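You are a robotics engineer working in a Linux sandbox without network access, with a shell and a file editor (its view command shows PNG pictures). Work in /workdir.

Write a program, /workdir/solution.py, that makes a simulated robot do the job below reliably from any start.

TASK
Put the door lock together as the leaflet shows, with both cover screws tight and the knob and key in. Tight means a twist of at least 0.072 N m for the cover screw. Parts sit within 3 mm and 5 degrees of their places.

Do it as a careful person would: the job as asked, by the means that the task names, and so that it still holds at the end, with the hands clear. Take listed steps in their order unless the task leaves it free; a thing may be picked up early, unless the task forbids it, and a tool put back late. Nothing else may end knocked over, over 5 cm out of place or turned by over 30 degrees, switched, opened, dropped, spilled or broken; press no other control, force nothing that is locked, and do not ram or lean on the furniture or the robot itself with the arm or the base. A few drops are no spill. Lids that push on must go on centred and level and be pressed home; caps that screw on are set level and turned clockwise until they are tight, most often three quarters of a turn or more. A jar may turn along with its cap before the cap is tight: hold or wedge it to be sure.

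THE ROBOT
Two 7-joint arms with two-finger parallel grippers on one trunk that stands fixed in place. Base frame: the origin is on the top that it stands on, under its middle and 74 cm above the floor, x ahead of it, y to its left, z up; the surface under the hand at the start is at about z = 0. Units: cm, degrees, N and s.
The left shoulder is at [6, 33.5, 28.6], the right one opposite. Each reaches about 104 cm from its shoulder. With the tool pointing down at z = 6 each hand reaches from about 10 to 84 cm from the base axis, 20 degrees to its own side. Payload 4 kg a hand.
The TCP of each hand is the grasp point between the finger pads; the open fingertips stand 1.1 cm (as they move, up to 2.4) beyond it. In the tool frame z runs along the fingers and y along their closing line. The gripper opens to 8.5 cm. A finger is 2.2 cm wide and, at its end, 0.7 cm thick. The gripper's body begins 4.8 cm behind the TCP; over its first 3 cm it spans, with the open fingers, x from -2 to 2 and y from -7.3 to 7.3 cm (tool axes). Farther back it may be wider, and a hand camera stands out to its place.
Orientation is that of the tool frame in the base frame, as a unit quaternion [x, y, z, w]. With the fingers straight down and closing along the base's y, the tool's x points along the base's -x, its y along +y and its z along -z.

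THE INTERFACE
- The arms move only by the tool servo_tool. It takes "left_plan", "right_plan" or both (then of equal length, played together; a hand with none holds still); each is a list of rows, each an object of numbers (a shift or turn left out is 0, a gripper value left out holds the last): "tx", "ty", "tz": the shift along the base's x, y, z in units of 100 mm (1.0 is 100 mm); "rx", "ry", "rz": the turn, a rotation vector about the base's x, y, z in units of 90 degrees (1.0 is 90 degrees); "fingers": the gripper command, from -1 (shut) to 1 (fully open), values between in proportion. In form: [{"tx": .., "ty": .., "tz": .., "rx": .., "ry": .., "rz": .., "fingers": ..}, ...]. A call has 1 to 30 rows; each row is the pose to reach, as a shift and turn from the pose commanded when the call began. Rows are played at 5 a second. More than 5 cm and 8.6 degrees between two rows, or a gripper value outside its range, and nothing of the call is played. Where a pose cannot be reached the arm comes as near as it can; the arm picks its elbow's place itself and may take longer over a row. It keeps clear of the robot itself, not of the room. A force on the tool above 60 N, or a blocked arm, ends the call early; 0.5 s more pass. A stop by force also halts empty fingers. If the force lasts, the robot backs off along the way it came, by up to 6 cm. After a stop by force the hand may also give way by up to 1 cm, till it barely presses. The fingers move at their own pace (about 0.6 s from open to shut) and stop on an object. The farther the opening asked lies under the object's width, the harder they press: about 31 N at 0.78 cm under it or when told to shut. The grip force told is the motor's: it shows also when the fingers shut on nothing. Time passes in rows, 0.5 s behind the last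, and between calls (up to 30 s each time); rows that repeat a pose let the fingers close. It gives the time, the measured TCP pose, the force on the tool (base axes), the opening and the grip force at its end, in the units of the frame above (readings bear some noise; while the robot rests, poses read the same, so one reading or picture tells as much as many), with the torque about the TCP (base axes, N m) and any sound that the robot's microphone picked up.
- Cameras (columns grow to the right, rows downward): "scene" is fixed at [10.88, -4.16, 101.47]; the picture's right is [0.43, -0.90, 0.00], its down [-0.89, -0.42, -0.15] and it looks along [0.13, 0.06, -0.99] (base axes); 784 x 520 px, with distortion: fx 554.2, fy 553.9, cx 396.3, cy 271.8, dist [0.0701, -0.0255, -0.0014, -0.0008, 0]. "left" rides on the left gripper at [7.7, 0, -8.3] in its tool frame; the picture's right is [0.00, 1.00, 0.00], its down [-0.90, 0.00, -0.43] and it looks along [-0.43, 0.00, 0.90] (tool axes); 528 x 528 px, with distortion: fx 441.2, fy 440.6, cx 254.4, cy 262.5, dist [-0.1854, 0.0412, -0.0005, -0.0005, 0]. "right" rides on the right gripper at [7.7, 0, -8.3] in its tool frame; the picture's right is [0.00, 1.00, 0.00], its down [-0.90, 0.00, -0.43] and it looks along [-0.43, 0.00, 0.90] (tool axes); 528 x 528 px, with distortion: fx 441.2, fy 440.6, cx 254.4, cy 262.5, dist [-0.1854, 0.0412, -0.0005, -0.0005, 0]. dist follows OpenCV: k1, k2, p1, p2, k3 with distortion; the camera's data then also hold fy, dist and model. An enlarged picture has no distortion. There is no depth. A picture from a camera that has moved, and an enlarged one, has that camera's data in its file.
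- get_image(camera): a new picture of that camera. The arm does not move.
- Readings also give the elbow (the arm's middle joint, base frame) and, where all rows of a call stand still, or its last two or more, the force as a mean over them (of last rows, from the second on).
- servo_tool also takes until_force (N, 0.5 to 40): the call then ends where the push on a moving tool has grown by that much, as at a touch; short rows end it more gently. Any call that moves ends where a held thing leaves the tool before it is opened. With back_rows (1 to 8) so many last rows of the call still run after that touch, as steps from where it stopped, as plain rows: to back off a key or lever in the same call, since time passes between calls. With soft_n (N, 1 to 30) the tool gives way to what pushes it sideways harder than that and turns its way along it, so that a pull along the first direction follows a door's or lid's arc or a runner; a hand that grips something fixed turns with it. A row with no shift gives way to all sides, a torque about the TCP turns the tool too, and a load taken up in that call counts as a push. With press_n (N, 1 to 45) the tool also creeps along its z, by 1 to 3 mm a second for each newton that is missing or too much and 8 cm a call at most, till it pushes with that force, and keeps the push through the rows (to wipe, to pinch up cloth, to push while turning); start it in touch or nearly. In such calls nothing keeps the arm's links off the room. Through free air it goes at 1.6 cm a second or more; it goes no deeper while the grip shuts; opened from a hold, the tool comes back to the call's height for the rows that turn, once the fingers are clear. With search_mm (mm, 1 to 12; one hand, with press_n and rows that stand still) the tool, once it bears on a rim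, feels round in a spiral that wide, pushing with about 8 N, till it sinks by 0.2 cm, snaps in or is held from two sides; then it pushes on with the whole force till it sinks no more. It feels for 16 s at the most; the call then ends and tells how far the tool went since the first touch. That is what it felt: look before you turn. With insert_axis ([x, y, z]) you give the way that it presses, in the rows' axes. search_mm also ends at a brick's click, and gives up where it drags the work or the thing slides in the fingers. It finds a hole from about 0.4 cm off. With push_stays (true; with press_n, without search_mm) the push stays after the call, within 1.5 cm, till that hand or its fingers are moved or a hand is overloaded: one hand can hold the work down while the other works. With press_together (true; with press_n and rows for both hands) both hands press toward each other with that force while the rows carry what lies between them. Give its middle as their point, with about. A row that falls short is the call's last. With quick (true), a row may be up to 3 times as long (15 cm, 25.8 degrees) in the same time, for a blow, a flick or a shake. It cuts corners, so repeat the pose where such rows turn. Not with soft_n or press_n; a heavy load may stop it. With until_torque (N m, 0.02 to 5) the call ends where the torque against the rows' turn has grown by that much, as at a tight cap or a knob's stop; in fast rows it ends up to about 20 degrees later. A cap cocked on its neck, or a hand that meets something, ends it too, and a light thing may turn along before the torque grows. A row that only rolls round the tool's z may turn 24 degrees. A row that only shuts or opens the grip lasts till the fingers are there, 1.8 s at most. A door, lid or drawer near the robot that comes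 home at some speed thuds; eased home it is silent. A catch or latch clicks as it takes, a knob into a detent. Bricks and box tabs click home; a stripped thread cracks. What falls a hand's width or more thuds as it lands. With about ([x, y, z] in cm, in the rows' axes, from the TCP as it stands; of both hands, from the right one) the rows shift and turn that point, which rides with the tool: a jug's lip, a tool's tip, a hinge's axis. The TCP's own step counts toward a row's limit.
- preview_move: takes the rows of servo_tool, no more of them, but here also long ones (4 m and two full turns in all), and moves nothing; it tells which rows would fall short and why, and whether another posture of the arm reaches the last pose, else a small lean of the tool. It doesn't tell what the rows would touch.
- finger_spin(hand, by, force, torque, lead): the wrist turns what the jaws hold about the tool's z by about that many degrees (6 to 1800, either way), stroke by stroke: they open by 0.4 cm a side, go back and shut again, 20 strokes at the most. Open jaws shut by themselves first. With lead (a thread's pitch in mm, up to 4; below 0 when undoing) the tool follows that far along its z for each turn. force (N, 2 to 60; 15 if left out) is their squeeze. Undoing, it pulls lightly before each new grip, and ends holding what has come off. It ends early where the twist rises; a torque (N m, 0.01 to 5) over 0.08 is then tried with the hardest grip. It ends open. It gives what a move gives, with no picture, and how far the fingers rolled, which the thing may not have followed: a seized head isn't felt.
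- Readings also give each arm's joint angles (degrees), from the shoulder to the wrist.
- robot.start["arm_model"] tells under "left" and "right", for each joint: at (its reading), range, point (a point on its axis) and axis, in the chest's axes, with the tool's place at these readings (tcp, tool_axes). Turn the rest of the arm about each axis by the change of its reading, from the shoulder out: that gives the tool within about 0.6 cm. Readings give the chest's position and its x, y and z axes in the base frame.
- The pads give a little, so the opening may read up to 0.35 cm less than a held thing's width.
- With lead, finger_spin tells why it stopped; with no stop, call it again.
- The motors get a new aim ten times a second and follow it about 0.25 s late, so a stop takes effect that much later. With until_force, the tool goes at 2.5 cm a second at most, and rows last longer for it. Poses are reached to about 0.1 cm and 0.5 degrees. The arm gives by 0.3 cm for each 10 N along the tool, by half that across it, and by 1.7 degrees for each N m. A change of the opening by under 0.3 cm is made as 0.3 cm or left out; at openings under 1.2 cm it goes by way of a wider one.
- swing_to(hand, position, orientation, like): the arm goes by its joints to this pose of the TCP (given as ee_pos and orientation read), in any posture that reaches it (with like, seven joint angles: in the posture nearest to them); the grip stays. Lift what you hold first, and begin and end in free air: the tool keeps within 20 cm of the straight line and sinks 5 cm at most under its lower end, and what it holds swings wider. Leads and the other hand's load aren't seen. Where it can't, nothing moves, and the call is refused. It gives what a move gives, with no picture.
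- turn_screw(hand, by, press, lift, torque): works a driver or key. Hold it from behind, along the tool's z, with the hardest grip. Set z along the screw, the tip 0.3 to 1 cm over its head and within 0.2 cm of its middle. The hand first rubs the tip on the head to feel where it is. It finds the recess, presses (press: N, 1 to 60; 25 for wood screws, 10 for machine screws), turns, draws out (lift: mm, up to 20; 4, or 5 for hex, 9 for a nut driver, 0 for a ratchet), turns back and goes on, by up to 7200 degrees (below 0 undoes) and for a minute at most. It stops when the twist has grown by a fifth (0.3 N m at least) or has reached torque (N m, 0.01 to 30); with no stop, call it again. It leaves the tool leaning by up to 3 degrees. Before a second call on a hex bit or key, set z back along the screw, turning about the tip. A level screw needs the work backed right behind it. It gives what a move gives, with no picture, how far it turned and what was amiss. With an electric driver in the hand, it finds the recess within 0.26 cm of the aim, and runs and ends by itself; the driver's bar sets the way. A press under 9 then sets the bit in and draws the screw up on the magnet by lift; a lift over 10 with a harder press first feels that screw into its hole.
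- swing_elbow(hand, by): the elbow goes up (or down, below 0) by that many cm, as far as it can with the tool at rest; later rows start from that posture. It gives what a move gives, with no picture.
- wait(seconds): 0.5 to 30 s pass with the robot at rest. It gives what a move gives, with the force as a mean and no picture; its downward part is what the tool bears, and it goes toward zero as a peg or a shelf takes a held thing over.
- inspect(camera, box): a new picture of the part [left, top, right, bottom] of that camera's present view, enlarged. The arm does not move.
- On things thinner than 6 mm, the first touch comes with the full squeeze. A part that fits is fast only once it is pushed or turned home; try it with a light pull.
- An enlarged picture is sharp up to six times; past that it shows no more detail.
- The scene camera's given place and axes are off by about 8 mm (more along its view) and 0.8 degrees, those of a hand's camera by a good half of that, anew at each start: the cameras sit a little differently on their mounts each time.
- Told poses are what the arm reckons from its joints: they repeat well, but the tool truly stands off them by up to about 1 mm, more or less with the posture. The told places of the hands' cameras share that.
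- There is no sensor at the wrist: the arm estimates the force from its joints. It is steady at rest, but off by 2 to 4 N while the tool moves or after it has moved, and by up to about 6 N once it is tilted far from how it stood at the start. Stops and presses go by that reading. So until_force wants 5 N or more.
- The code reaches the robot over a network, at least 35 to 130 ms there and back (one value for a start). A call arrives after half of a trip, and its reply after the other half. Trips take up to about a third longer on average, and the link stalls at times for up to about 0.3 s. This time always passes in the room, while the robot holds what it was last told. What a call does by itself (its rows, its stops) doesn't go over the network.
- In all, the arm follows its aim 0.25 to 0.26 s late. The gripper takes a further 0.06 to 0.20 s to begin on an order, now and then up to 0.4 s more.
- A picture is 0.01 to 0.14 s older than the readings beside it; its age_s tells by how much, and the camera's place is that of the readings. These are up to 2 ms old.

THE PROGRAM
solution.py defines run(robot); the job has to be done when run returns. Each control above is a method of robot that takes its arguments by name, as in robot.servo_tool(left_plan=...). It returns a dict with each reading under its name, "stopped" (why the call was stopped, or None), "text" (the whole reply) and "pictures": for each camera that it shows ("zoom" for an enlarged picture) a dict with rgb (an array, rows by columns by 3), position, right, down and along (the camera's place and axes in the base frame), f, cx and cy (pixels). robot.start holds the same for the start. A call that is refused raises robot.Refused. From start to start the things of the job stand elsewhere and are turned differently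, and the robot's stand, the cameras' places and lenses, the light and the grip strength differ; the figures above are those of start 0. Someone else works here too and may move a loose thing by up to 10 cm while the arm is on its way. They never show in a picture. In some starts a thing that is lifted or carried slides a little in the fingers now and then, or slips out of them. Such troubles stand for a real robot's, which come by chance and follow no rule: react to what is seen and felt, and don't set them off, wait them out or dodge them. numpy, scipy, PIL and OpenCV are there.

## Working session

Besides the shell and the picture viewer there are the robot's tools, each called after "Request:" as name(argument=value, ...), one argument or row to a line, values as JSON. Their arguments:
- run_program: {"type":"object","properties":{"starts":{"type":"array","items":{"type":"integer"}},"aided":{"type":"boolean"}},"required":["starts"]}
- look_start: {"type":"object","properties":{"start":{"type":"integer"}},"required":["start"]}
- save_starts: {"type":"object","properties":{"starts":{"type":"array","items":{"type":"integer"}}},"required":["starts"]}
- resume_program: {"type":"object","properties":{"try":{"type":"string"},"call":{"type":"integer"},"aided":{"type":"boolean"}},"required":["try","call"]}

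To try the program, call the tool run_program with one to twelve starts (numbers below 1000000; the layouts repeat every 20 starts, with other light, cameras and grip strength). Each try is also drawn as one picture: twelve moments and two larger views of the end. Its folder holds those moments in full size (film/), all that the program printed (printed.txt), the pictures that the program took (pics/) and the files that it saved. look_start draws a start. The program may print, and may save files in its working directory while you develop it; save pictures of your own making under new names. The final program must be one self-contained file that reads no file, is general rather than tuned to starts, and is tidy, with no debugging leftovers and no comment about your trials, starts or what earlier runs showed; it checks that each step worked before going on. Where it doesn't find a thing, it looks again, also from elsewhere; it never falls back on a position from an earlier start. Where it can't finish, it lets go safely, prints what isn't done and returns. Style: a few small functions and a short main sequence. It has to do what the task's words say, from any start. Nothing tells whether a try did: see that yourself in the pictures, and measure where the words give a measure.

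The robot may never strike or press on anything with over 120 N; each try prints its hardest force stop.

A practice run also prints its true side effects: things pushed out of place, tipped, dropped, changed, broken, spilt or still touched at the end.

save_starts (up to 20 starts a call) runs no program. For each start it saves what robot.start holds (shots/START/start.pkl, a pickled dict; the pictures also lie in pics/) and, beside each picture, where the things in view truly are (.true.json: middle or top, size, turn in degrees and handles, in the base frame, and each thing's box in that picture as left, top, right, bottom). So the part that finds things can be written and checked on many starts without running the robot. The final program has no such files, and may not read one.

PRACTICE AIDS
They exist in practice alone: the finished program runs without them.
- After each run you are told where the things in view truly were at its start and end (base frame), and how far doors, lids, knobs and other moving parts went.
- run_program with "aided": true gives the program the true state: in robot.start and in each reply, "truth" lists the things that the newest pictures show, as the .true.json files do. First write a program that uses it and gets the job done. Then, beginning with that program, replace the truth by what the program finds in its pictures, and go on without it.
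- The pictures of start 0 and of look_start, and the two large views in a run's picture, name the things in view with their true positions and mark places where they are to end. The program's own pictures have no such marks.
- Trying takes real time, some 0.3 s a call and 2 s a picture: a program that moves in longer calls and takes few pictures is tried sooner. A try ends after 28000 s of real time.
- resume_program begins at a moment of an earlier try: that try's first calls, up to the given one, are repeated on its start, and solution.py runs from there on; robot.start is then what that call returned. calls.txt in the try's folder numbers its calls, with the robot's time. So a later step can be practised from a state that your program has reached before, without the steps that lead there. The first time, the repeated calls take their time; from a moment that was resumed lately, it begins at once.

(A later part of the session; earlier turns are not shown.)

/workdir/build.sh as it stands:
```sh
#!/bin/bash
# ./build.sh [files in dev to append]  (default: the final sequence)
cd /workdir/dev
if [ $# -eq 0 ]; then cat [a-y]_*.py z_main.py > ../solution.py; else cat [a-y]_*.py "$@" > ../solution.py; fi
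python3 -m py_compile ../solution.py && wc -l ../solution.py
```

View /workdir/runs/062_start104/film.png

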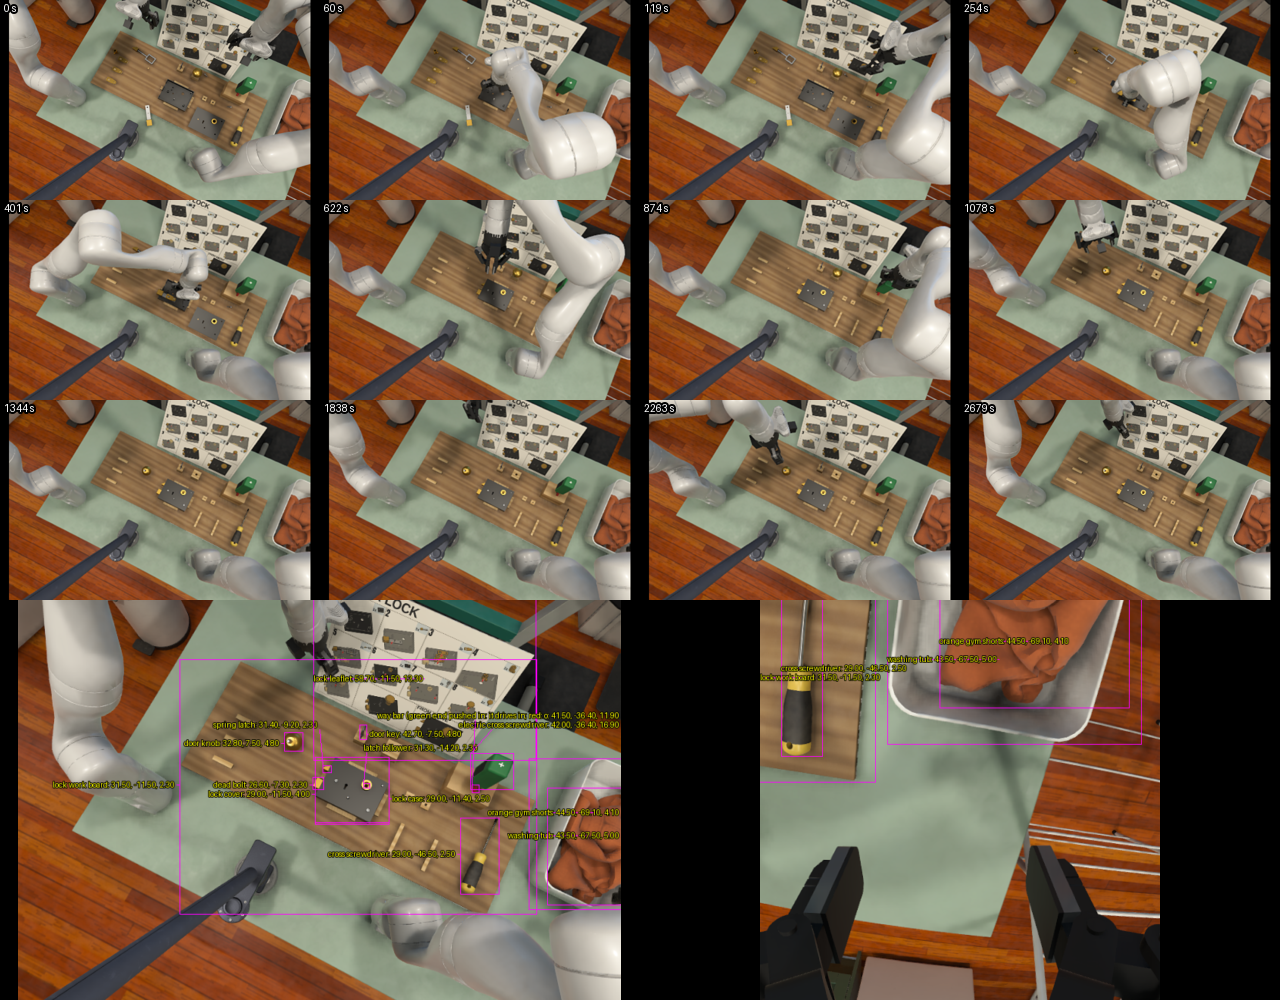

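```bash
cd /workdir; grep -n -E 'PLAN knob|DROPPED|LETTING|=====|pick ' runs/062_start104/log.txt | tail -32 | cut -c1-170; grep -E 'examine knob' runs/062_start104/log.txt | awk '{ if ($0 ~ / [45]\.[0-9]+ 1[89]\.[0-9]+ [78]\./) print }' | cut -c1-120 | head -40
```

```text
125:[268] ===== follower t 399.9
131:[276] pick True w [0.68, 8.53]
141:[291] ===== latch t 424.7
148:[306] pick True w [2.51, 8.53]
157:[322] ===== cover t 477.4
163:[335] pick True w [3.01, 2.29]
172:[350] pick True w [3.01, 0.87]
255:[427] ===== screw1 t 611.1
261:[440] pick True w [0.96, 1.33]
263:[442] DROPPED screw 2 7.46 0.56 11.90 | 26.4 79.3 -30.7 w 0.0 thud
270:[465] pick True w [0.96, 1.33]
272:[467] DROPPED screw 2 -0.09 23.08 6.43 | 0.2 82.4 0.4 w 0.0 thud
279:[487] pick True w [3.81, 0.87]
288:[502] pick True w [3.81, 0.87]
298:[517] ===== screw2 t 779.5
304:[527] pick True w [3.81, 4.19]
328:[562] ===== tightening t 879.8
329:[562] PLAN knob 13.57 -4.61 0.41 | 0.1 -0.1 -2.6 -> [ 2.4 -2.7] right hold 0 [292.1 -10.    6.4   1. ]
334:[571] pick True w [3.81, 4.65]
335:[573] LETTING FALL knob -0.02 13.89 5.36 | -0.3 -0.2 0.0
336:[574] DROPPED knob -0.05 13.96 5.40 | -0.0 -0.1 0.0 w 5.83 None
347:[595] PLAN knob 4.55 19.01 7.44 | -19.1 177.9 0.7 -> [ 2.  13.9] left hold 1 [28.   0.   6.4  3. ]
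349:[598] pick False w [6.45, 6.45]
360:[613] PLAN knob 20.28 19.79 -0.49 | 1.9 72.5 23.4 -> NONE
411:[711] PLAN knob 20.52 20.05 -0.89 | 54.4 47.9 41.5 -> NONE
420:[728] PLAN knob 20.24 20.50 -0.54 | 0.6 71.9 -0.7 -> NONE
524:[913] PLAN knob 20.23 20.58 -0.54 | -8.0 71.6 11.1 -> NONE
563:[984] PLAN knob 20.30 20.24 -0.48 | 56.3 48.2 44.2 -> NONE
609:[1073] PLAN knob 20.58 19.91 -0.49 | 25.0 67.8 17.0 -> NONE
700:[1246] PLAN knob 20.14 20.64 -0.48 | 3.1 72.4 21.8 -> NONE
776:[1381] PLAN knob 20.23 20.58 -0.54 | -8.1 71.6 11.2 -> NONE
846:[1509] PLAN knob 23.74 24.48 -0.48 | 66.9 35.1 -55.5 -> NONE
[586] examine knob l 0.62 (4: 0.65) 0.60 4.54 19.13 7.07 | 130.4 123.6 0.3 0.62
[595] examine knob l 0.62 (4: 0.66) 0.43 4.55 19.01 7.44 | -19.1 177.9 0.7 0.66
[598] examine knob l 0.49 (4: 0.49) 0.48 4.55 19.01 7.44 | -19.1 177.9 0.7 NO
[602] examine knob l 0.66 (4: 0.66) 0.55 4.48 18.85 7.66 | -144.0 -108.0 -0.1 NO
[634] examine knob l 0.43 (4: 0.44) 0.43 5.17 19.39 7.80 | -179.9 -0.2 -0.1 NO
[673] examine knob l 0.34 (4: 0.36) 0.36 4.03 18.77 7.66 | -179.9 -0.2 -0.1 NO
[687] examine knob r 0.39 (4: 0.40) 0.30 4.04 18.92 7.66 | -51.2 172.5 0.1 NO
[736] examine knob l 0.34 (4: 0.35) 0.33 4.02 18.71 7.66 | -179.9 -0.2 -0.1 NO
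[738] examine knob l 0.36 (4: 0.36) 0.34 5.42 18.50 8.04 | 12.7 179.5 0.1 NO
[748] examine knob l 0.46 (4: 0.46) 0.44 4.17 18.81 7.66 | -178.1 25.4 -0.1 NO
[749] examine knob l 0.36 (4: 0.45) 0.45 5.75 18.84 8.37 | -179.9 -0.2 -0.1 NO
[785] examine knob r 0.39 (4: 0.39) 0.30 4.10 18.88 7.66 | -51.2 172.5 0.1 NO
[902] examine knob l 0.65 (4: 0.68) 0.58 4.42 18.94 7.66 | -135.9 -118.0 -0.1 NO
[922] examine knob l 0.44 (4: 0.47) 0.46 4.02 18.74 7.66 | -179.9 -0.2 -0.1 NO
[923] examine knob l 0.36 (4: 0.47) 0.47 5.78 18.96 8.37 | -179.9 -0.2 -0.1 NO
[975] examine knob l 0.39 (4: 0.44) 0.43 5.22 19.39 7.72 | -179.9 -0.2 -0.1 NO
[976] examine knob l 0.40 (4: 0.46) 0.42 4.85 18.64 7.69 | -118.0 135.9 0.0 NO
[1035] examine knob l 0.36 (4: 0.36) 0.33 4.17 18.81 7.66 | -178.1 25.4 -0.1 NO
[1049] examine knob r 0.36 (4: 0.38) 0.38 4.08 18.89 7.66 | -51.2 172.5 0.1 NO
[1134] examine knob l 0.36 (4: 0.36) 0.33 4.17 18.70 7.66 | -179.9 -0.2 -0.1 NO
[1143] examine knob l 0.50 (4: 0.50) 0.44 4.16 18.81 7.66 | -118.0 135.9 0.0 NO
[1144] examine knob l 0.37 (4: 0.47) 0.41 5.66 18.82 8.19 | -179.9 -0.2 -0.1 NO
[1157] examine knob r 0.36 (4: 0.38) 0.30 4.06 18.85 7.66 | -51.2 172.5 0.1 NO
[1230] examine knob l 0.60 (4: 0.66) 0.49 4.44 18.94 7.66 | -135.9 -118.0 -0.1 NO
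[1251] examine knob l 0.39 (4: 0.40) 0.33 4.18 18.71 7.66 | -178.1 25.4 -0.1 NO
[1279] examine knob l 0.42 (4: 0.46) 0.44 4.08 18.75 7.66 | -179.9 -0.2 -0.1 NO
[1282] examine knob l 0.33 (4: 0.45) 0.45 5.58 19.14 8.19 | -179.9 -0.2 -0.1 NO
[1315] examine knob r 0.38 (4: 0.40) 0.36 4.08 18.89 7.66 | -51.2 172.5 0.1 NO
[1370] examine knob l 0.66 (4: 0.69) 0.52 4.58 18.99 7.66 | -135.9 -118.0 -0.1 NO
[1390] examine knob l 0.43 (4: 0.45) 0.44 4.09 18.72 7.66 | -179.9 -0.2 -0.1 NO
[1391] examine knob l 0.37 (4: 0.44) 0.44 5.59 18.76 8.19 | -179.9 -0.2 -0.1 NO
[1443] examine knob l 0.46 (4: 0.46) 0.41 5.05 19.50 7.69 | -178.1 -25.8 -0.1 NO
[1454] examine knob r 0.39 (4: 0.39) 0.38 4.01 18.77 7.66 | -51.2 172.5 0.1 NO
[1498] examine knob l 0.64 (4: 0.67) 0.54 4.58 18.97 7.66 | -144.1 107.7 -0.0 NO
```

```bash
cd /workdir; cat vf.py; cat dev/t24.py; sed -n 1,195p dev/c_shapes.py | grep -n -A28 'def knob_shape'
```

```text
"""python3 vf.py cols width [-n] [-a] files...: best fits drawn on the saved views -> tmp/m.png"""
exec(open('/workdir/dev/devlib.py').read())
from mont import montage
SH={**{n:p.shape for n,p in lock_parts().items()},'case':case_shape(),'board':board_shape(),'stand':stand_shape(),'leaflet':leaflet_shape()}
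def loadfit(f,shading=None):
    d=load(f); pic=d['pic']; pic['rgb']=cv2.imdecode(pic['png'],1); side=0 if d.get('side','')=='left' else 1
    w=d.get('w') or min(d['opening'])
    scr=[(gripper_shape(round(w,1),False) if n=='fingers' else SH[n],p,m) for n,p,m in d['screens']]
    tiny=any(n and 'screw' in n for n,*_ in d['fits'])
    return View(pic,d['mount'],scr),d
if __name__=='__main__':
    ims=[]; a=sys.argv[3:]
    for f in [x for x in a if x[0]!='-']:
        v,d=loadfit(f); best={}
        for n,st,F,s in d['fits']:
            if n and s>best.get(n,(0,-1))[1]: best[n]=(F,s)
        im=overlay(v,[] if '-n' in a else [(SH[n],F) for n,(F,s) in best.items()],2)
        cv2.putText(im,f.split('/')[-1][:-4]+' '+' '.join(f'{s:.2f}' for F,s in best.values()),(5,40),0,1.3,(0,255,255),3); ims.append(im)
    montage(ims,'tmp/m.png',int(sys.argv[1]),int(sys.argv[2]))
exec(open('/workdir/dev/t10.py').read().split("if __name__")[0])
def restore(f):
    st=load(f); r=FakeRobot(0); r.start=st['start']; b=Bench(r); by={**{t.name:t for t in b.things},None:None}
    st['things'].setdefault('leaflet',st['things']['board'])
    for t in b.things: t.frame,t.holder=st['things'][t.name][0],by[st['things'][t.name][1]]
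    if b.board.holder is not None:
        B=b.board.pose; b.board.holder=None; b.board.pose=B
    if b.case.holder is None: b.case.hand_to(b.board)
    return b
def show(b,n,tag=''):
    p=b.parts[n]; t=time.time(); m=next_move(b,p)
    print(tag,n,(inv(b.case.pose)@p.pose)[:2,3].round(1),m and (m.goal[:2,3].round(1),m.hand.side,[id(x) for x in p.holds].index(id(m.hold)),np.round([m.yaw,m.lean,m.opening,m.cost],1)),round(time.time()-t,1))
if __name__=='__main__':
    b=restore('runs/030_start2/state_cover.pkl'); show(b,'screw 1'); show(b,'screw 2')
    b=restore('runs/030_start5/state_screw1.pkl'); show(b,'screw 2')
    b=restore('runs/030_start7/state_follower.pkl'); show(b,'latch')
    b=restore('runs/030_start4/state_findingtheparts.pkl'); show(b,'dead bolt'); b.parts['dead bolt'].frame=pose((-16.58,6.75,-1.05),125); show(b,'dead bolt')
    for n in list(b.parts)[1:]: show(b,n); b.parts[n].frame=b.parts[n].seat
115:def knob_shape():
116-    shape = Shape(0.12, tolerance=0.07)
117-    shape.prism(rectangle(-0.4, 0.4, -0.4, 0.4), 0, 3.26)
118-    shape.post(0, 0, 1.1, 3.26, 3.6, rims=[3.26])
119-    shape.slab(circle(0, 0, 0.8, 10), 3.6, 4.4)
120-    shape.ball((0, 0, 6), (2.4, 2.4, 1.7))
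121-    return shape
122-
123-
124-@functools.cache
125-def spindle_shape():
126-    """The chamfered end of the knob's square spindle, as far as the hand that holds the knob sees it."""
127-    shape, corners = Shape(0.04, tolerance=0.015), np.array(rectangle(-0.4, 0.4, -0.4, 0.4))
128-    shape.loop(0.65 * corners, 0)
129-    shape.loop(corners, 0.2)
130-    for corner in corners:
131-        shape.line((*0.65 * corner, 0), (*corner, 0.2))
132-        shape.line((*corner, 0.2), (*corner, 0.8))
133-    shape.solid(np.r_[level(0.65 * corners, 0), level(corners, 0.2), level(corners, 2)])
134-    return shape
135-
136-
137-def key_shape():
138-    shape = Shape(0.1)
139-    shape.post(0, 0, 0.3, 0, 4.9, rims=[0])
140-    shape.post(0, 0, 0.46, 2.5, 2.8, rims=[2.5, 2.8])
141-    bow = [(x, 0, z) for x, z in circle(0, 6.05, 1.05)]
142-    for start, end in itertools.pairwise(bow + bow[:1]):
143-        shape.tube(start, end, 0.21)
```

```bash
cd /workdir; ./build.sh; ls runs/062_start104/fits | grep -E '^(586|595|598|602|1370|1279)_'; timeout 100 python3 vf.py 3 420 runs/062_start104/fits/{586,595,598,602,1370,1279}_ex0.pkl; sed -n 1,120p dev/c_shapes.py; cat dev/b_vision.py
```

```text
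2028 ../solution.py
1279_ex0.pkl
1370_ex0.pkl
586_ex0.pkl
595_ex0.pkl
598_ex0.pkl
602_ex0.pkl


# ---------------------------------------------------------------- the lock (z up; the bolts come out toward +y)

FLOOR, RIM, PIN_TOP, PLATE = 0.4, 2.3, 2.9, 0.25
PIVOT, CORNER_PIN, HUB, KEYHOLE = (-2.4, 0.0), (4.2, -6.2), (2.4, -2.7), (0.3, 1.8)
SCREW_HOLES = [(0.0, 4.5), (-3.0, -5.8)]
BOARD_TOP = 1.0
DRIVER_HOME = shift(13, -25, 0.6)


def case_shape():
    shape = Shape(0.25)
    wall = [(-5.5, -7.5), (5.5, -7.5), (5.5, 7.5), (3.38, 7.5), (3.38, 7.21), (5.21, 7.21), (5.21, -7.21),
            (-5.21, -7.21), (-5.21, 7.21), (-3.78, 7.21), (-3.78, 7.5), (-5.5, 7.5)]
    shape.loop(wall, RIM)
    shape.path(wall[3:11], FLOOR)
    for x, y in wall:
        shape.line((x, y, FLOOR), (x, y, RIM))
    shape.prism(rectangle(-1.03, 1.43, 7.21, 7.5), FLOOR, RIM)
    for sides in [(-5.5, -5.21, -7.5, 7.5), (5.21, 5.5, -7.5, 7.5), (-5.5, 5.5, -7.5, -7.21),
                  (-5.5, -3.78, 7.21, 7.5), (3.38, 5.5, 7.21, 7.5)]:
        shape.slab(rectangle(*sides), 0, RIM)
    shape.slab(rectangle(-5.5, 5.5, -7.5, 7.5), 0, FLOOR)
    shape.ring(*HUB, 0.76, FLOOR)
    shape.ring(*KEYHOLE, 0.38, FLOOR)
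    for hole in SCREW_HOLES:
        shape.post(*hole, 0.59, FLOOR, RIM, rims=[RIM])
        shape.ring(*hole, 0.265, RIM)
    for pin in (PIVOT, CORNER_PIN):
        shape.post(*pin, 0.25, FLOOR, PIN_TOP - 0.1)
        shape.ring(*pin, 0.155, PIN_TOP)
    for x in (1.42, 2.87):
        shape.prism(rectangle(x, x + 0.51, 2.95, 3.7), FLOOR, 1.65)
    return shape


def bolt_shape():
    shape = Shape(0.15)
    shape.prism(rectangle(-0.99, 0.99, -0.99, 6.3), 0, 0.3)
    shape.prism(rectangle(-1.29, 1.29, 6.3, 9.2), 0, 1.68)
    shape.ring(0, 0, 0.325, 0.3)
    shape.post(0, 3, 0.2, 0.3, 1.5, rims=[1.5])
    return shape


def pin_shape():
    """The pin on the bolt's tail."""
    shape = Shape(0.05)
    shape.post(0, 3, 0.2, 0.3, 1.5, rims=[1.5])
    return shape


def lever_shape():
    shape = Shape(0.12)
    side = np.r_[circle(0.364, -0.5, 0.4), [(1.1, 1.4)], circle(0.7, 3.8, 0.4)]
    corners = np.r_[side, side * (-1, 1)]
    outline = corners[ConvexHull(corners).vertices]
    shape.loop(outline, 0)
    shape.loop(outline, 0.3)
    shape.slab(outline, 0, 0.3)
    shape.ring(0, 0, 0.3, 0.3)
    shape.loop(rectangle(-0.5, 0.5, 2.4, 3.6), 0.3)
    return shape


def follower_shape():
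    shape = Shape(0.08, metal="brass")
    shape.post(0, 0, 0.7, 0, 0.35, rims=[0])
    shape.post(0, 0, 0.9, 0.35, 2.15, rims=[0.35, 2.15])
    shape.post(0, 0, 0.7, 2.15, 2.45, rims=[2.15, 2.45])
    shape.loop(rectangle(-0.435, 0.435, -0.435, 0.435), 2.45)
    for x in (-1.16, 0.66):
        shape.prism(rectangle(x, x + 0.5, -0.94, -0.31), 0.35, 1.05)
    return shape


def latch_shape():
    shape = Shape(0.15)
    shape.prism(rectangle(-1.86, 1.86, -2.37, 2.37), 0, 0.98, solid=False)
    shape.prism(rectangle(-1.34, 1.34, -1.82, 1.82), 0, 0.98, solid=False)
    for sides in [(-1.86, -1.34, -2.37, 2.37), (1.34, 1.86, -2.37, 2.37),
                  (-1.86, 1.86, -2.37, -1.82), (-1.86, 1.86, 1.82, 2.37)]:
        shape.slab(rectangle(*sides), 0, 0.98)
    shape.tube((0, 2.37, 0.62), (0, 5.6, 0.62), 0.34)
    shape.slab(rectangle(-0.23, 0.23, 2.37, 5.7), 0.39, 0.85)
    shape.slab(rectangle(-0.5, 0.5, 5.8, 8.2), 0.1, 1.15)
    shape.prism([(-0.85, 8.2), (0.85, 8.2), (0.85, 9.56), (-0.56, 11), (-0.85, 11)], 0, 1.7)
    return shape


def cover_shape():
    shape = Shape(0.2)
    shape.prism(rectangle(-5.5, 5.5, -7.5, 7.5), 0, PLATE)
    for hole in (*SCREW_HOLES, PIVOT, CORNER_PIN):
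        shape.ring(*hole, 0.3, PLATE)
    shape.post(*HUB, 1.29, PLATE, 1.37, rims=[PLATE, 1.37])
    shape.ring(*HUB, 0.73, 1.37)
    x, y = KEYHOLE
    shape.loop([*np.roll(circle(x, y, 0.345), 9, axis=0)[:19], (x - 1.18, y + 0.21), (x - 1.18, y - 0.21)], PLATE)
    return shape


def screw_shape():
    shape = Shape(0.06, metal="steel")
    shape.ring(0, 0, 0.165, 0)
    shape.post(0, 0, 0.235, 0.125, 1.8, rims=[0.125])
    shape.post(0, 0, 0.425, 1.8, 2.1, rims=[1.8])
    shape.ring(0, 0, 0.36, 2.2)
    shape.slab(circle(0, 0, 0.36, 10), 2.1, 2.2)
    shape.slab(circle(0, 0, 0.165, 10), 0, 0.125)
    return shape


def knob_shape():
    shape = Shape(0.12, tolerance=0.07)
    shape.prism(rectangle(-0.4, 0.4, -0.4, 0.4), 0, 3.26)
    shape.post(0, 0, 1.1, 3.26, 3.6, rims=[3.26])
    shape.slab(circle(0, 0, 0.8, 10), 3.6, 4.4)
    shape.ball((0, 0, 6), (2.4, 2.4, 1.7))


# ---------------------------------------------------------------- seeing

def in_sight(points, eye, screens, shape):
    """The numbers of those points (base frame) of a shape that no other of the screens hides from the eye."""
    keep = np.arange(len(points))
    for screen, place, margin in screens:
        if screen is not shape:
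            keep = keep[~screen.hides(carry(inv(place), points[keep]), carry(inv(place), eye), margin)]
    return keep


class View:
    """One picture, with its camera and the things known to stand in the way."""

    def __init__(self, picture, mount=np.eye(4), screens=()):
        self.picture, self.mount, self.screens = picture, mount, list(screens)
        self.told = np.eye(4)
        self.told[:3] = np.c_[picture["right"], picture["down"], picture["along"], picture["position"]]
        self.focal = np.array([picture["f"], picture.get("fy", picture["f"])])
        self.centre = np.array([picture["cx"], picture["cy"]])
        self.lens = picture.get("dist")
        self.rgb = picture["rgb"]
        self.size = np.array(self.rgb.shape[1::-1])
        smooth = cv2.GaussianBlur(self.rgb.astype(np.float32), (0, 0), 0.9)
        self.slopes = [cv2.Sobel(smooth, cv2.CV_32F, *d, ksize=3, scale=1 / 8) for d in ((1, 0), (0, 1))]
        self.noise = float(np.median(norm(self.slopes[0])))
        self.by_direction = None

    @property
    def camera(self):
        return self.told @ self.mount

    def turned_by(self, frame):
        """The same picture in a world that is moved by this frame."""
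        other = copy.copy(self)
        other.told = frame @ self.told
        other.screens = [(shape, frame @ place, margin) for shape, place, margin in self.screens]
        return other

    def ignore_known_edges(self):
        """Wipes the edges of the things that are known to be there from what later searches go by."""
        unknown = np.ones(self.rgb.shape[:2], np.uint8)
        for shape, place, _ in self.screens:
            radius = round(0.16 * self.scale(place[:3, 3]))
            for pixel in self.edges(shape, place)[1].round().astype(int).tolist():
                cv2.circle(unknown, pixel, radius, 0, -1)
        self.by_direction = [strength * unknown for strength in self.direction_maps()]

    def pixels(self, points, frame=np.eye(4)):
        return self.project(carry(inv(self.camera) @ frame, points))

    def project(self, points):
        flat = points[..., :2] / np.maximum(points[..., 2:], 0.1)
        if self.lens is not None:
            k1, k2, p1, p2, _ = self.lens
            x, y = flat[..., 0], flat[..., 1]
            r2 = np.minimum(x * x + y * y, 1.2)
            grow = 1 + k1 * r2 + k2 * r2 * r2
            flat = np.stack([x * grow + 2 * p1 * x * y + p2 * (r2 + 2 * x * x),
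                             y * grow + 2 * p2 * x * y + p1 * (r2 + 2 * y * y)], axis=-1)
        return flat * self.focal + self.centre

    def scale(self, point):
        """Pixels to a cm at this point."""
        return self.focal[0] / max(carry(inv(self.camera), point)[2], 1.0)

    def shows(self, pixels, border=3):
        return ((pixels > border) & (pixels < self.size - 1 - border)).all(axis=-1)

    def edges(self, shape, frame, whole=False):
        """The shape's visible edge points (own frame), their pixels, their normals and their numbers."""
        eye = carry(inv(frame), self.camera[:3, 3])
        points, tangents = shape.all_edges(eye)
        at = self.pixels(points, frame)
        along = self.pixels(points + 0.01 * tangents, frame) - at
        keep = np.flatnonzero((whole | self.shows(at)) & (norm(along) > 0.003 * self.scale(frame[:3, 3])))
        keep = keep[~shape.hides(points[keep], eye)]
        if not whole:
            keep = keep[in_sight(carry(frame, points[keep]), self.camera[:3, 3], self.screens, shape)]
        along = along[keep] / norm(along[keep])[:, None]
        return points[keep], at[keep], np.c_[-along[:, 1], along[:, 0]], keep

    def strength(self, slope):
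        slope = np.maximum(slope - 1.5 * self.noise, 0)
        return slope / (slope + 4.0)

    def nearest_edges(self, at, normals, reach):
        """For each pixel the offset along its normal to the best edge within reach, and that edge's strength."""
        if not len(at):
            return np.zeros(0), np.zeros(0)
        offsets = np.arange(-np.ceil(reach) - 1, np.ceil(reach) + 1.1, 0.5)
        grid = (at[:, None] + offsets[:, None] * normals[:, None]).astype(np.float32)
        gx, gy = (cv2.remap(g, grid, None, cv2.INTER_CUBIC) for g in self.slopes)
        nx, ny = normals[:, 0, None, None], normals[:, 1, None, None]
        across, along = norm(gx * nx + gy * ny), norm(gy * nx - gx * ny)
        left, middle, right = across[:, :-2], across[:, 1:-1], across[:, 2:]
        worth = self.strength(middle - 1.5 * along[:, 1:-1]) * (middle >= left) * (middle > right)
        best = (worth * np.exp(-1.5 * (offsets[1:-1] / reach) ** 2)).argmax(axis=1)
        left, middle, right, worth = (a[np.arange(len(at)), best] for a in (left, middle, right, worth))
        fine = np.clip(0.25 * (right - left) / np.maximum(2 * middle - left - right, 1e-6), -0.25, 0.25)
        return offsets[1 + best] + fine, worth

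    def direction_maps(self):
        """Edge strength in each of twelve directions."""
        if self.by_direction is None:
            gx, gy = self.slopes
            xx, xy, yy = (gx * gx).sum(2), (gx * gy).sum(2), (gy * gy).sum(2)
            double = np.arctan2(2 * xy, xx - yy)
            strength = self.strength(np.sqrt(np.hypot(xx - yy, 2 * xy)))
            self.by_direction = [strength * np.exp(4 * (np.cos(double - k * np.pi / 6) - 1)).astype(np.float32)
                                 for k in range(12)]
        return self.by_direction


def balance(normals):
    """Weights for edge points that keep the most common direction from outvoting the others."""
    double = (normals @ (1, 1j)) ** 2
    weights = np.exp(3 * np.outer(double, double[::len(double) // 60 + 1].conj()).real).sum(axis=1) ** -0.6
    return weights / weights.sum()


def level_grid(middle, cells, cell):
    steps = cell * np.arange(-cells, cells + 1)
    return np.stack(np.broadcast_arrays(middle[0] + steps[:, None], middle[1] + steps, middle[2]), axis=-1)


def edge_scores(shape, view, frames, cells, cell):
    """How well the picture's edges fit the shape at each of the frames, for each level shift."""
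    middle, eye = carry(frames[0], shape.middle), view.camera[:3, 3]
    outlines = [view.edges(shape, frame, whole=cells * cell > 3) for frame in frames]
    scores = np.zeros((len(frames), 2 * cells + 1, 2 * cells + 1), np.float32)
    if min(len(points) for points, *_ in outlines) < 8:
        return scores
    middle[2], patterns = np.median(carry(frames[0], outlines[0][0])[:, 2]), []
    for frame, (points, _, normals, _) in zip(frames, outlines):
        some = np.linspace(0, len(points) - 1, min(len(points), 120)).astype(int)
        rays = carry(frame, points[some]) - eye
        flat = np.clip((eye - middle + rays * (middle[2] - eye[2]) / np.minimum(rays[:, 2:], -0.1))[:, :2], -20, 20)
        patterns.append(((flat / cell).round().astype(int), normals[some]))
    rim = max(np.abs(spots).max() for spots, _ in patterns)
    grid = view.pixels(level_grid(middle, cells + rim, cell)).astype(np.float32)
    spread = np.ones((2 * round(0.6 * cell * view.scale(middle)) + 1,) * 2, np.uint8)
    maps = np.array([cv2.remap(cv2.dilate(m, spread), grid, None, cv2.INTER_LINEAR) for m in view.direction_maps()])
    maps -= 0.8 * maps.mean(axis=0)
    for score, (spots, normals) in zip(scores, patterns):
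        ways = (heading(normals.T) / 15).round().astype(int) % 12
        for (i, j), way, weight in zip(spots + rim, ways, np.float32(balance(normals))):
            score += weight * maps[way, i:i + len(score), j:j + len(score)]
    return scores


def colour_scores(shape, view, frames, cells, cell):
    """How well a small metal shape stands out from the ground at each of the frames, for each level shift."""
    middle, eye, rim = carry(frames[0], shape.middle), view.camera[:3, 3], int((shape.radius + 0.6) / cell)
    pixels, patch = view.pixels(level_grid(middle, cells + rim, cell)), level_grid(middle, rim, cell)
    sharp = cv2.blur(view.rgb, (max(1, round(cell * view.scale(middle))) | 1,) * 2)
    rgb = cv2.remap(sharp, pixels.astype(np.float32), None, cv2.INTER_LINEAR, borderMode=cv2.BORDER_REPLICATE)
    light = rgb.mean(axis=2, keepdims=True) + 15
    tint = np.float32(np.dstack([rgb / light * 100, 16 * np.log(light)]))
    grounds = [median_filter(tint, round(6 / cell), mode="nearest", axes=axis) for axis in (0, 1)]
    if shape.metal == "brass":
        yellow, yellower = tint @ (0, 1, -1, 0), ((tint - grounds) @ (0, 1, -1, 0)).min(axis=0)
        odd = np.clip(np.minimum(yellow - 35, yellower - 5) / 15, 0, 1)
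    else:
        odd = norm(tint - grounds).min(axis=0) ** 2
        odd = np.clip((60 - tint[..., 0] + tint[..., 2]) / 25, 0, 1) * odd / (odd + 30)
    scores = []
    for frame in frames:
        inside, close, around = (shape.hides(carry(inv(frame), patch.reshape(-1, 3)), carry(inv(frame), eye), margin)
                                 .reshape(patch.shape[:2]) for margin in (-0.03, 0.1, 0.5))
        ring = around & ~close
        scores.append(cv2.filter2D(odd, -1, np.float32(inside / inside.sum() - 1.3 * ring / ring.sum())))
    return (np.array(scores) * view.shows(pixels))[:, rim:-rim, rim:-rim]


def thread_score(view, frame):
    """How clearly, from 0 to 1, the shank of a screw at this pose shows ridges that the ground beside it does not."""
    facing = frame @ pose(yaw=heading(carry(inv(frame), view.camera[:3, 3])))
    strips = [[(0.2, middle + y, z) for y in (-0.07, -0.035, 0, 0.035, 0.07) for middle in (0, -0.4, 0.4)]
              for z in np.arange(0.25, 1.55, 0.0125)]
    rgb = cv2.remap(view.rgb, np.float32(view.pixels(np.array(strips), facing)), None, cv2.INTER_LINEAR)
    light = np.log(rgb.reshape(-1, 5, 3, 3).mean(axis=(1, 3)) + 15)
    shank, *beside = np.median(abs(light[6:] - 2 * light[3:-3] + light[:-6]), axis=0)
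    return np.clip(50 * (shank - sum(beside)), 0, 1)


def search(shape, view, start, radius, turns, cell, count=1, scoring=edge_scores):
    """The best places of a shape when it is shifted level from start and turned about its middle: (score, pose)."""
    middle, cells = carry(start, shape.middle), int(np.ceil(radius / cell))
    frames = [pose(middle, turn) @ shift(*-middle) @ start for turn in turns]
    scores, found, gap = scoring(shape, view, frames, cells, cell), [], round(1 / cell)
    for _ in range(count):
        k, i, j = np.unravel_index(scores.argmax(), scores.shape)
        found.append((scores[k, i, j], shift(cell * (i - cells), cell * (j - cells)) @ frames[k]))
        scores[:, max(0, i - gap):i + gap + 1, max(0, j - gap):j + gap + 1] = -1
    return found


def colour_score(shape, view, frame):
    return search(shape, view, frame, 0.08, [0], 0.08, 1, colour_scores)[0][0]


def refine(shape, view, frame, doubt, reach=0.2, pivot=None):
    """Moves a shape onto the edges in the picture; doubt is the spread to expect of its shift and turn about the
    pivot. Returns the pose and the share of the visible edges that it meets."""
    pivot = shift(*carry(frame, shape.middle)) if pivot is None else pivot
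    from_pivot, values, doubt = inv(pivot) @ frame, np.zeros(6), np.array(doubt, float)
    scale = view.scale(pivot[:3, 3])
    for span in np.maximum(np.geomspace(reach, 0.75 * shape.tolerance, 9) * scale, 1.5):
        frame, *nudged = (pivot @ motion(values + nudge) @ from_pivot for nudge in 1e-3 * np.eye(7, 6, -1))
        points, at, normals, _ = view.edges(shape, frame)
        if len(points) < 12:
            return frame, 0.0
        offsets, worth = view.nearest_edges(at, normals, span)
        rates = 1e3 * np.array([((view.pixels(points, other) - at) * normals).sum(axis=1) for other in nudged])
        weights = balance(normals)
        pull = rates * 60 * weights * worth / (1 + (offsets / (0.35 * span)) ** 2) ** 2 / (0.33 * span) ** 2
        values += np.linalg.solve(pull @ rates.T + np.diag(doubt ** -2), pull @ offsets - values / doubt ** 2)
    met = (worth > 0.2) & (np.abs(offsets) < max(shape.tolerance * scale, 1.0))
    shown = min(1, len(points) / max(25, 0.12 * len(shape.lines)))
    return pivot @ motion(values) @ from_pivot, shown * weights[met].sum()


def best_fit(fits):
    return max(fits, key=lambda fit: fit[1])


def locate(shape, view, starts, radius, turns, doubt):
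    """Searches around each of the starts and refines what it finds: the best pose and its share."""
    cell = min(0.1, shape.radius / 25)
    found = [search(shape, view, start, radius, turns, cell)[0][1] for start in starts]
    return best_fit(refine(shape, view, frame, doubt, max(2 * cell, 0.1)) for frame in found)


def locate_face_on(shape, view, frame, radius, turns, doubt):
    """Like locate, but searches across the line of sight and turns about it; the doubt is in the camera's axes."""
    upright = pose(roll=180) @ inv(view.camera)
    view = view.turned_by(upright)
    starts = [search(shape, view, upright @ frame, radius, [turn], 0.025)[0][1] for turn in turns]
    found, share = best_fit(refine(shape, view, start, doubt, 0.05) for start in starts)
    return inv(upright) @ found, share


def rock(shape, view, fit, doubt):
    """Tries to better a poor fit with the shape tipped each way, and nearer to or farther from the camera."""
    for size in (1.0, 0.5):
        frame, share = fit
        if not 0.25 < share < 0.75:
            break
        middle = carry(frame, shape.middle)
        ray = (middle - view.camera[:3, 3]) / norm(middle - view.camera[:3, 3])
        starts = [shift(*(middle + size * depth * ray)) @ motion([0, 0, 0, *(size * tip @ frame[:3, :2].T)])
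                  @ shift(*-middle) @ frame
                  for depth, tip in itertools.product((-0.8, 0, 0.8), 12 * np.r_[np.eye(2), -np.eye(2), [(0, 0)]])]
        fit = best_fit([fit, locate(shape, view, starts, 0.8, [0], doubt)])
    return fit
```

View /workdir/tmp/m.png

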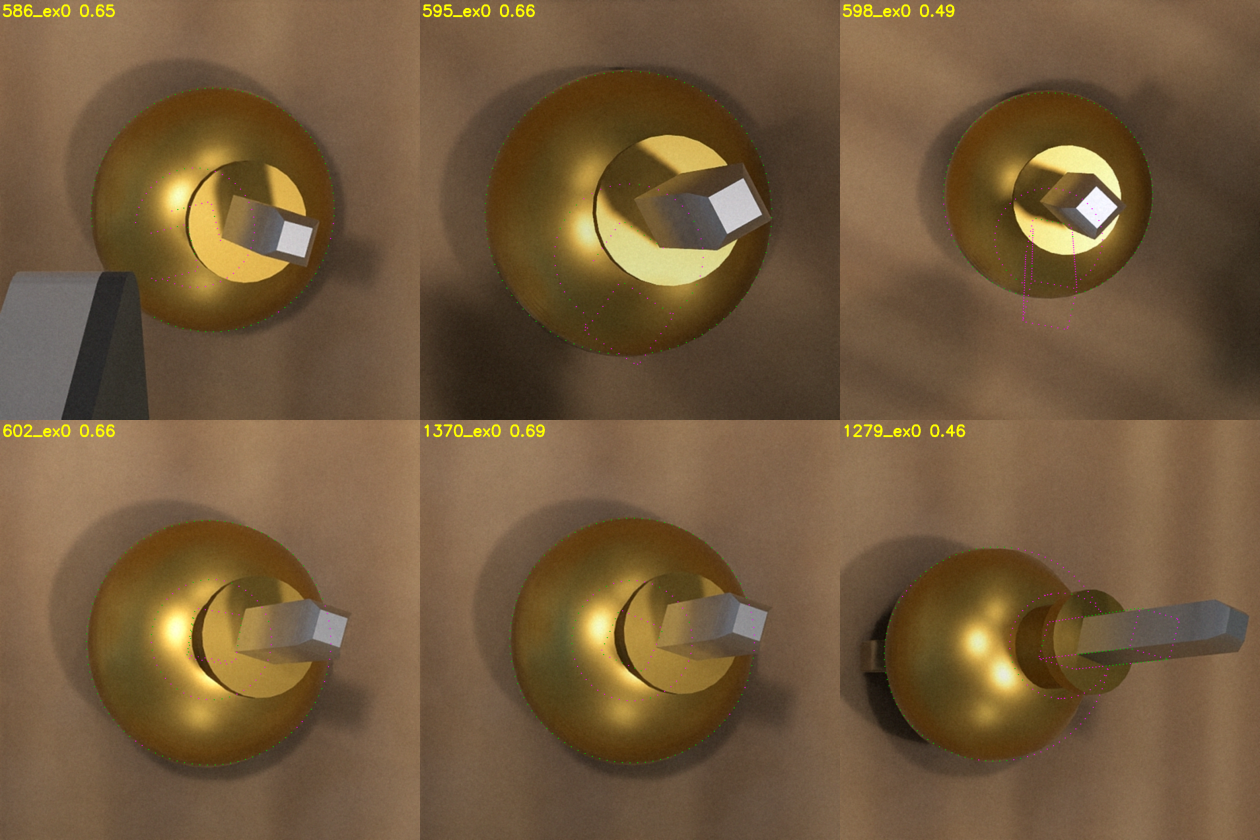

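```bash
cd /workdir; cat drops.txt; for s in 101 102 103 104 105 106 107 108 109 110; do echo -n "$s: "; grep -E 'LETTING' runs/062_start$s/log.txt | awk '{printf "%s%s ", $4, ($4 ~ /lever|screw|dead/ ? $5 : "")}'; echo; done; for s in 101 106 110; do echo == $s; grep -E 'PLAN key|DROPPED key|LETTING FALL key' runs/062_start$s/log.txt | cut -c1-150; done; for s in 103 108; do echo == $s; grep -E 'PLAN foll|DROPPED foll|LETTING FALL foll|pick ' runs/062_start$s/log.txt | tail -22| cut -c1-150; done
```

```text
dead bolt:0.3,lever 1:0.15,lever 2:0.15,lever 3:0.15,follower:0.5,latch:0.4,cover:0.35,screw 1:0.2,screw 2:0.2,knob:0.45,key:0.45
101: lever2 follower key 
102: deadbolt knob lever1 lever2 follower latch 
103: follower 
104: lever3 follower knob 
105: lever2 knob 
106: latch cover key 
107: deadbolt lever2 
108: follower 
109: follower 
110: lever2 follower cover key 
== 101
[405] PLAN key 13.57 4.21 0.18 | 0.0 0.0 1.3 -> [0.3 1.8] right hold 0 [179.9   0.    2.    1.1]
[417] LETTING FALL key 0.26 1.87 4.32 | 0.0 0.2 0.1
[418] DROPPED key 0.24 1.84 4.29 | -0.1 0.4 0.1 w 1.79 None
== 106
[461] PLAN key 13.50 4.26 0.24 | 0.0 -0.0 0.8 -> [0.3 1.8] right hold 0 [179.8   0.    2.    1.1]
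[473] LETTING FALL key 10.83 3.97 4.25 | -0.0 -0.2 1.4
[474] DROPPED key 10.81 3.96 4.20 | -0.1 -0.1 1.4 w 1.78 None
[652] PLAN key 11.34 3.85 0.69 | -43.0 -105.2 98.1 -> NONE
[774] PLAN key 11.09 3.69 0.67 | -40.2 -107.5 100.2 -> NONE
[925] PLAN key 11.33 3.85 0.68 | -42.6 -105.5 98.4 -> NONE
== 110
[552] PLAN key 13.68 4.37 0.21 | 0.1 -0.0 1.2 -> [0.3 1.8] right hold 0 [180.    0.    2.    1.1]
[564] LETTING FALL key 2.82 2.54 4.26 | 0.2 -0.2 -0.0
[565] DROPPED key 2.86 2.55 4.27 | 0.2 -0.2 -0.0 w 1.8 None
[634] PLAN key -5.71 3.82 3.01 | 0.3 131.3 122.7 -> [-3.4 16.6] left hold 1 [88.5  0.   4.1  4.7]
[641] PLAN key -1.37 7.68 3.17 | -72.6 71.4 -66.5 -> [-6.  17.6] left hold 1 [180.    0.    4.1   3.4]
== 103
[73] pick True w [2.6, 8.53]
[98] pick True w [2.2, 8.53]
[126] pick True w [2.67, 2.2]
[151] pick True w [2.67, 2.2]
[166] PLAN follower 2.80 23.21 -0.03 | 0.0 0.0 3.9 -> [ 2.4 -2.7] right hold 0 [323.9   0.    3.4   1. ]
[176] pick True w [2.67, 1.8]
[178] LETTING FALL follower 3.86 4.52 4.07 | 0.2 0.2 1.5
[179] DROPPED follower 3.89 4.54 4.10 | 0.2 0.2 1.5 w 2.95 None
[185] PLAN follower 3.12 5.29 1.28 | -58.6 -69.2 -22.3 -> NONE
[189] PLAN follower 3.14 5.27 1.32 | -58.6 -69.2 -22.3 -> NONE
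[193] PLAN follower 3.13 5.28 1.28 | -58.8 -69.1 -22.5 -> NONE
[201] PLAN follower 3.17 5.39 1.31 | -58.9 -69.0 -22.6 -> NONE
[209] PLAN follower 3.12 5.25 1.30 | -58.8 -69.1 -22.4 -> NONE
[213] PLAN follower 3.12 5.28 1.32 | -58.6 -69.2 -22.3 -> NONE
[217] PLAN follower 3.13 5.26 1.29 | -58.7 -69.1 -22.5 -> NONE
[225] PLAN follower 3.18 5.35 1.29 | -58.9 -69.0 -22.6 -> NONE
[233] PLAN follower 1.71 7.31 1.34 | 87.0 27.4 27.4 -> NONE
[237] PLAN follower 3.15 5.27 1.31 | -58.7 -69.2 -22.4 -> NONE
== 108
[74] pick True w [2.6, 8.52]
[90] pick True w [2.6, 8.52]
[118] pick True w [3.04, 2.19]
[143] pick True w [3.04, 2.19]
[168] pick True w [3.04, 2.19]
[183] PLAN follower 1.39 20.79 -0.05 | -0.0 -0.0 -62.7 -> [ 2.4 -2.7] right hold 0 [257.4   0.    3.4   1.1]
[191] pick True w [3.04, 1.8]
[193] LETTING FALL follower 2.36 -2.72 2.19 | 0.2 0.3 -0.3
[194] DROPPED follower 2.35 -2.70 2.18 | 0.2 0.3 -0.3 w 2.96 None
[219] PLAN follower 2.24 -4.20 1.35 | 89.9 -4.0 -3.9 -> NONE
[223] PLAN follower 2.24 -4.20 1.34 | 89.9 -3.9 -3.9 -> NONE
[228] PLAN follower 2.20 -4.22 1.34 | 89.9 -3.2 -3.2 -> NONE
[232] PLAN follower 2.34 -4.24 1.31 | 89.9 -4.2 -4.2 -> NONE
[250] PLAN follower 2.25 -4.22 1.34 | 89.9 -3.9 -3.9 -> NONE
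[257] PLAN follower 2.22 -4.22 1.33 | 89.9 -4.0 -3.9 -> NONE
[264] PLAN follower 2.21 -4.21 1.36 | 90.0 -3.2 -3.1 -> NONE
[268] PLAN follower 2.32 -4.20 1.31 | 89.9 -4.2 -4.2 -> NONE
[283] PLAN follower 2.26 -4.22 1.35 | 89.9 -3.9 -3.9 -> NONE
[290] PLAN follower 2.26 -4.22 1.34 | 89.9 -4.0 -3.9 -> NONE
```

```bash
cd /workdir; sed -n 137,195p dev/c_shapes.py; for s in 101 106 110; do echo == $s; sed -n '/DROPPED key/,$p' runs/062_start$s/log.txt | grep 'examine key' | sed -E 's/\([0-9]+: ([0-9.]+)\)/\1/' | sort -k6,6 -r -n | head -7 | cut -c1-130; done
```

```text
def key_shape():
    shape = Shape(0.1)
    shape.post(0, 0, 0.3, 0, 4.9, rims=[0])
    shape.post(0, 0, 0.46, 2.5, 2.8, rims=[2.5, 2.8])
    bow = [(x, 0, z) for x, z in circle(0, 6.05, 1.05)]
    for start, end in itertools.pairwise(bow + bow[:1]):
        shape.tube(start, end, 0.21)
        shape.solid(np.r_[np.add(start, 0.18 * np.eye(3)), np.subtract(end, 0.18 * np.eye(3))])
    return shape


def driver_shape():
    """The electric driver, with the tip of its bit at the origin."""
    shape = Shape(0.2)
    corners = rectangle(-1.42, 1.42, -1.42, 1.42)
    for corner, following in itertools.pairwise(corners + corners[:1]):
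        shape.tube((*corner, 11.85), (*corner, 21.32), 0.68)
        for z in (11.85, 21.32):
            shape.tube((*corner, z), (*following, z), 0.68)
    waist = rectangle(-2.07, 2.07, -1.42, 1.42) + rectangle(-1.42, 1.42, -2.07, 2.07)
    shape.solid(np.r_[level(corners, 11.25), level(waist, 11.85), level(waist, 21.32), level(corners, 21.98)])
    shape.loop(rectangle(-0.52, 0.52, -0.125, 0.125), 22)
    shape.loop(rectangle(-0.125, 0.125, -0.52, 0.52), 22)
    shape.post(0, 0, 1.4, 8.6, 11.2)
    shape.loop(rectangle(-3.05, 2.1, -0.39, 0.39), 9.8)
    shape.slab(rectangle(-3.05, 2.1, -0.39, 0.39), 9.8, 10.6)
    shape.post(0, 0, 0.3, 0.6, 8.6, rims=[0.6])
    shape.slab(circle(0, 0, 0.1, 4), 0, 0.6)
    return shape


def board_shape():
    """The table and the board around the case, with its chocks, rests and holders and the spare screwdriver."""
    shape = Shape(1.5)
    blocks = [(-13.5, 18.5, -42, 42, 0), (-6.75, -5.55, -4, 4, 1), (5.55, 6.75, -4, 4, 1), (-3, 3, -8.75, -7.55, 1),
              (-0.7, 1.1, 7.55, 8.75, 1), (11.5, 15.5, -6.5, -2.5, 3.5), (11.85, 15.06, 2.5, 5.5, 2.7),
              (9.5, 16.5, -30.25, -19.75, 7), (3.9, 6.1, -19.1, -16.9, 1.26), (3.9, 6.1, -14.6, -12.4, 1.26),
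              (-10.1, -1.9, -15.6, -14.4, 1.2), (-10.1, -1.9, -24.6, -23.4, 1.2), (6.1, 6.9, 18.6, 19.4, 0.7),
              (-11.5, 0, -36.7, -33.3, 3.2), (0, 10.2, -35.4, -34.6, 1.6), (-40, 40, -60, 60, -1)]
    blocks += [(x - 0.6, x + 0.6, 29.9, 35.5, 0.8) for x in (-8, -1.8, 4.4)]
    for *sides, top in blocks:
        shape.slab(rectangle(*sides), -3, top)
    return shape


def leaflet_shape():
    """The room that the leaflet on its stand may take up behind the board."""
    shape = Shape(1.5)
    shape.solid(np.r_[level(rectangle(20.45, 40, -23, 23), -1), level(rectangle(38.5, 40, -23, 23), 26)])
    return shape


def stand_shape():
    """The robot's post, with the box on it, and the feet of its arms."""
    shape = Shape(1.5)
    shape.slab(rectangle(0, 7.2, -2.6, 2.6), 6, 10.8)
    for x, y in ((0, 0), (6, 33.5), (6, -33.5)):
        shape.slab(circle(x, y, 5.5, 10), 0, 30)
    return shape
== 101
[573] examine key l 0.09 0.85 0.85 -8.99 29.71 0.69 | 94.0 1.2 1.1 NO
[550] examine key l 0.18 0.71 0.11 -1.90 30.17 0.69 | 72.8 -71.4 -66.6 0.71
[546] examine key l 0.20 0.64 0.16 -8.99 29.71 0.69 | 94.0 1.2 1.1 0.64
[495] examine key l 0.19 0.63 0.19 -8.57 35.42 0.69 | 1.2 -131.1 -122.3 0.63
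[498] examine key l 0.19 0.59 0.59 -8.41 35.11 1.44 | 94.0 0.9 0.8 NO
[578] examine key l 0.05 0.58 0.00 -8.99 29.71 0.69 | 94.0 1.2 1.1 NO
[555] examine key l 0.08 0.56 0.56 -1.90 30.17 0.69 | 72.8 -71.4 -66.6 NO
== 106
[1178] examine key l 0.10 0.80 0.07 3.79 35.62 0.65 | -94.1 -0.6 0.5 NO
[496] examine key r 0.62 0.77 0.00 5.32 -6.15 2.30 | 21.4 120.6 112.5 NO
[979] examine key r 0.60 0.69 0.36 11.31 3.95 0.67 | 89.5 -33.5 -31.2 0.69
[891] examine key r 0.69 0.69 0.65 11.48 3.93 0.68 | -42.7 -105.4 98.3 0.66
[498] examine key r 0.57 0.69 0.69 5.43 -6.49 1.63 | -93.2 14.3 -13.4 0.63
[980] examine key r 0.57 0.68 0.68 11.31 3.93 0.69 | -40.3 -107.3 100.2 0.68
[753] examine key r 0.65 0.68 0.63 11.31 3.97 0.65 | -38.8 -108.6 101.3 0.65
== 110
[634] examine key r 0.37 0.73 0.38 -5.71 3.82 3.01 | 0.3 131.3 122.7 0.73
[719] examine key r 0.57 0.60 0.12 6.07 4.10 3.24 | 94.1 -3.4 -3.1 NO
[641] examine key l 0.16 0.60 0.60 -1.37 7.68 3.17 | -72.6 71.4 -66.5 0.60
[759] examine key l 0.20 0.57 0.20 -2.42 35.23 1.50 | -1.2 131.2 -122.1 NO
[593] examine key r 0.25 0.57 0.25 4.42 -11.42 1.91 | -7.2 128.4 -119.5 NO
[771] examine key r 0.22 0.55 0.28 5.17 -11.98 1.91 | -1.3 131.1 -122.0 NO
[655] examine key r 0.32 0.49 0.00 13.68 4.37 0.22 | 0.1 -0.0 1.2 NO
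```

```bash
cd /workdir; ls runs/062_start101/fits | grep -E '^4[12][0-9]_'; ls runs/062_start110/fits | grep -E '^(719|5[67][0-9])_'; timeout 100 python3 vf.py 3 420 runs/062_start106/fits/{891,979}_ex0.pkl runs/062_start110/fits/719_ex0.pkl $(ls runs/062_start101/fits/4[23]*_ex0.pkl | head -3)
```

```text
410_ex0.pkl
412_ex0.pkl
425_rg0.pkl
426_ex0.pkl
573_ex0.pkl
574_ex0.pkl
578_ex0.pkl
719_ex0.pkl
```

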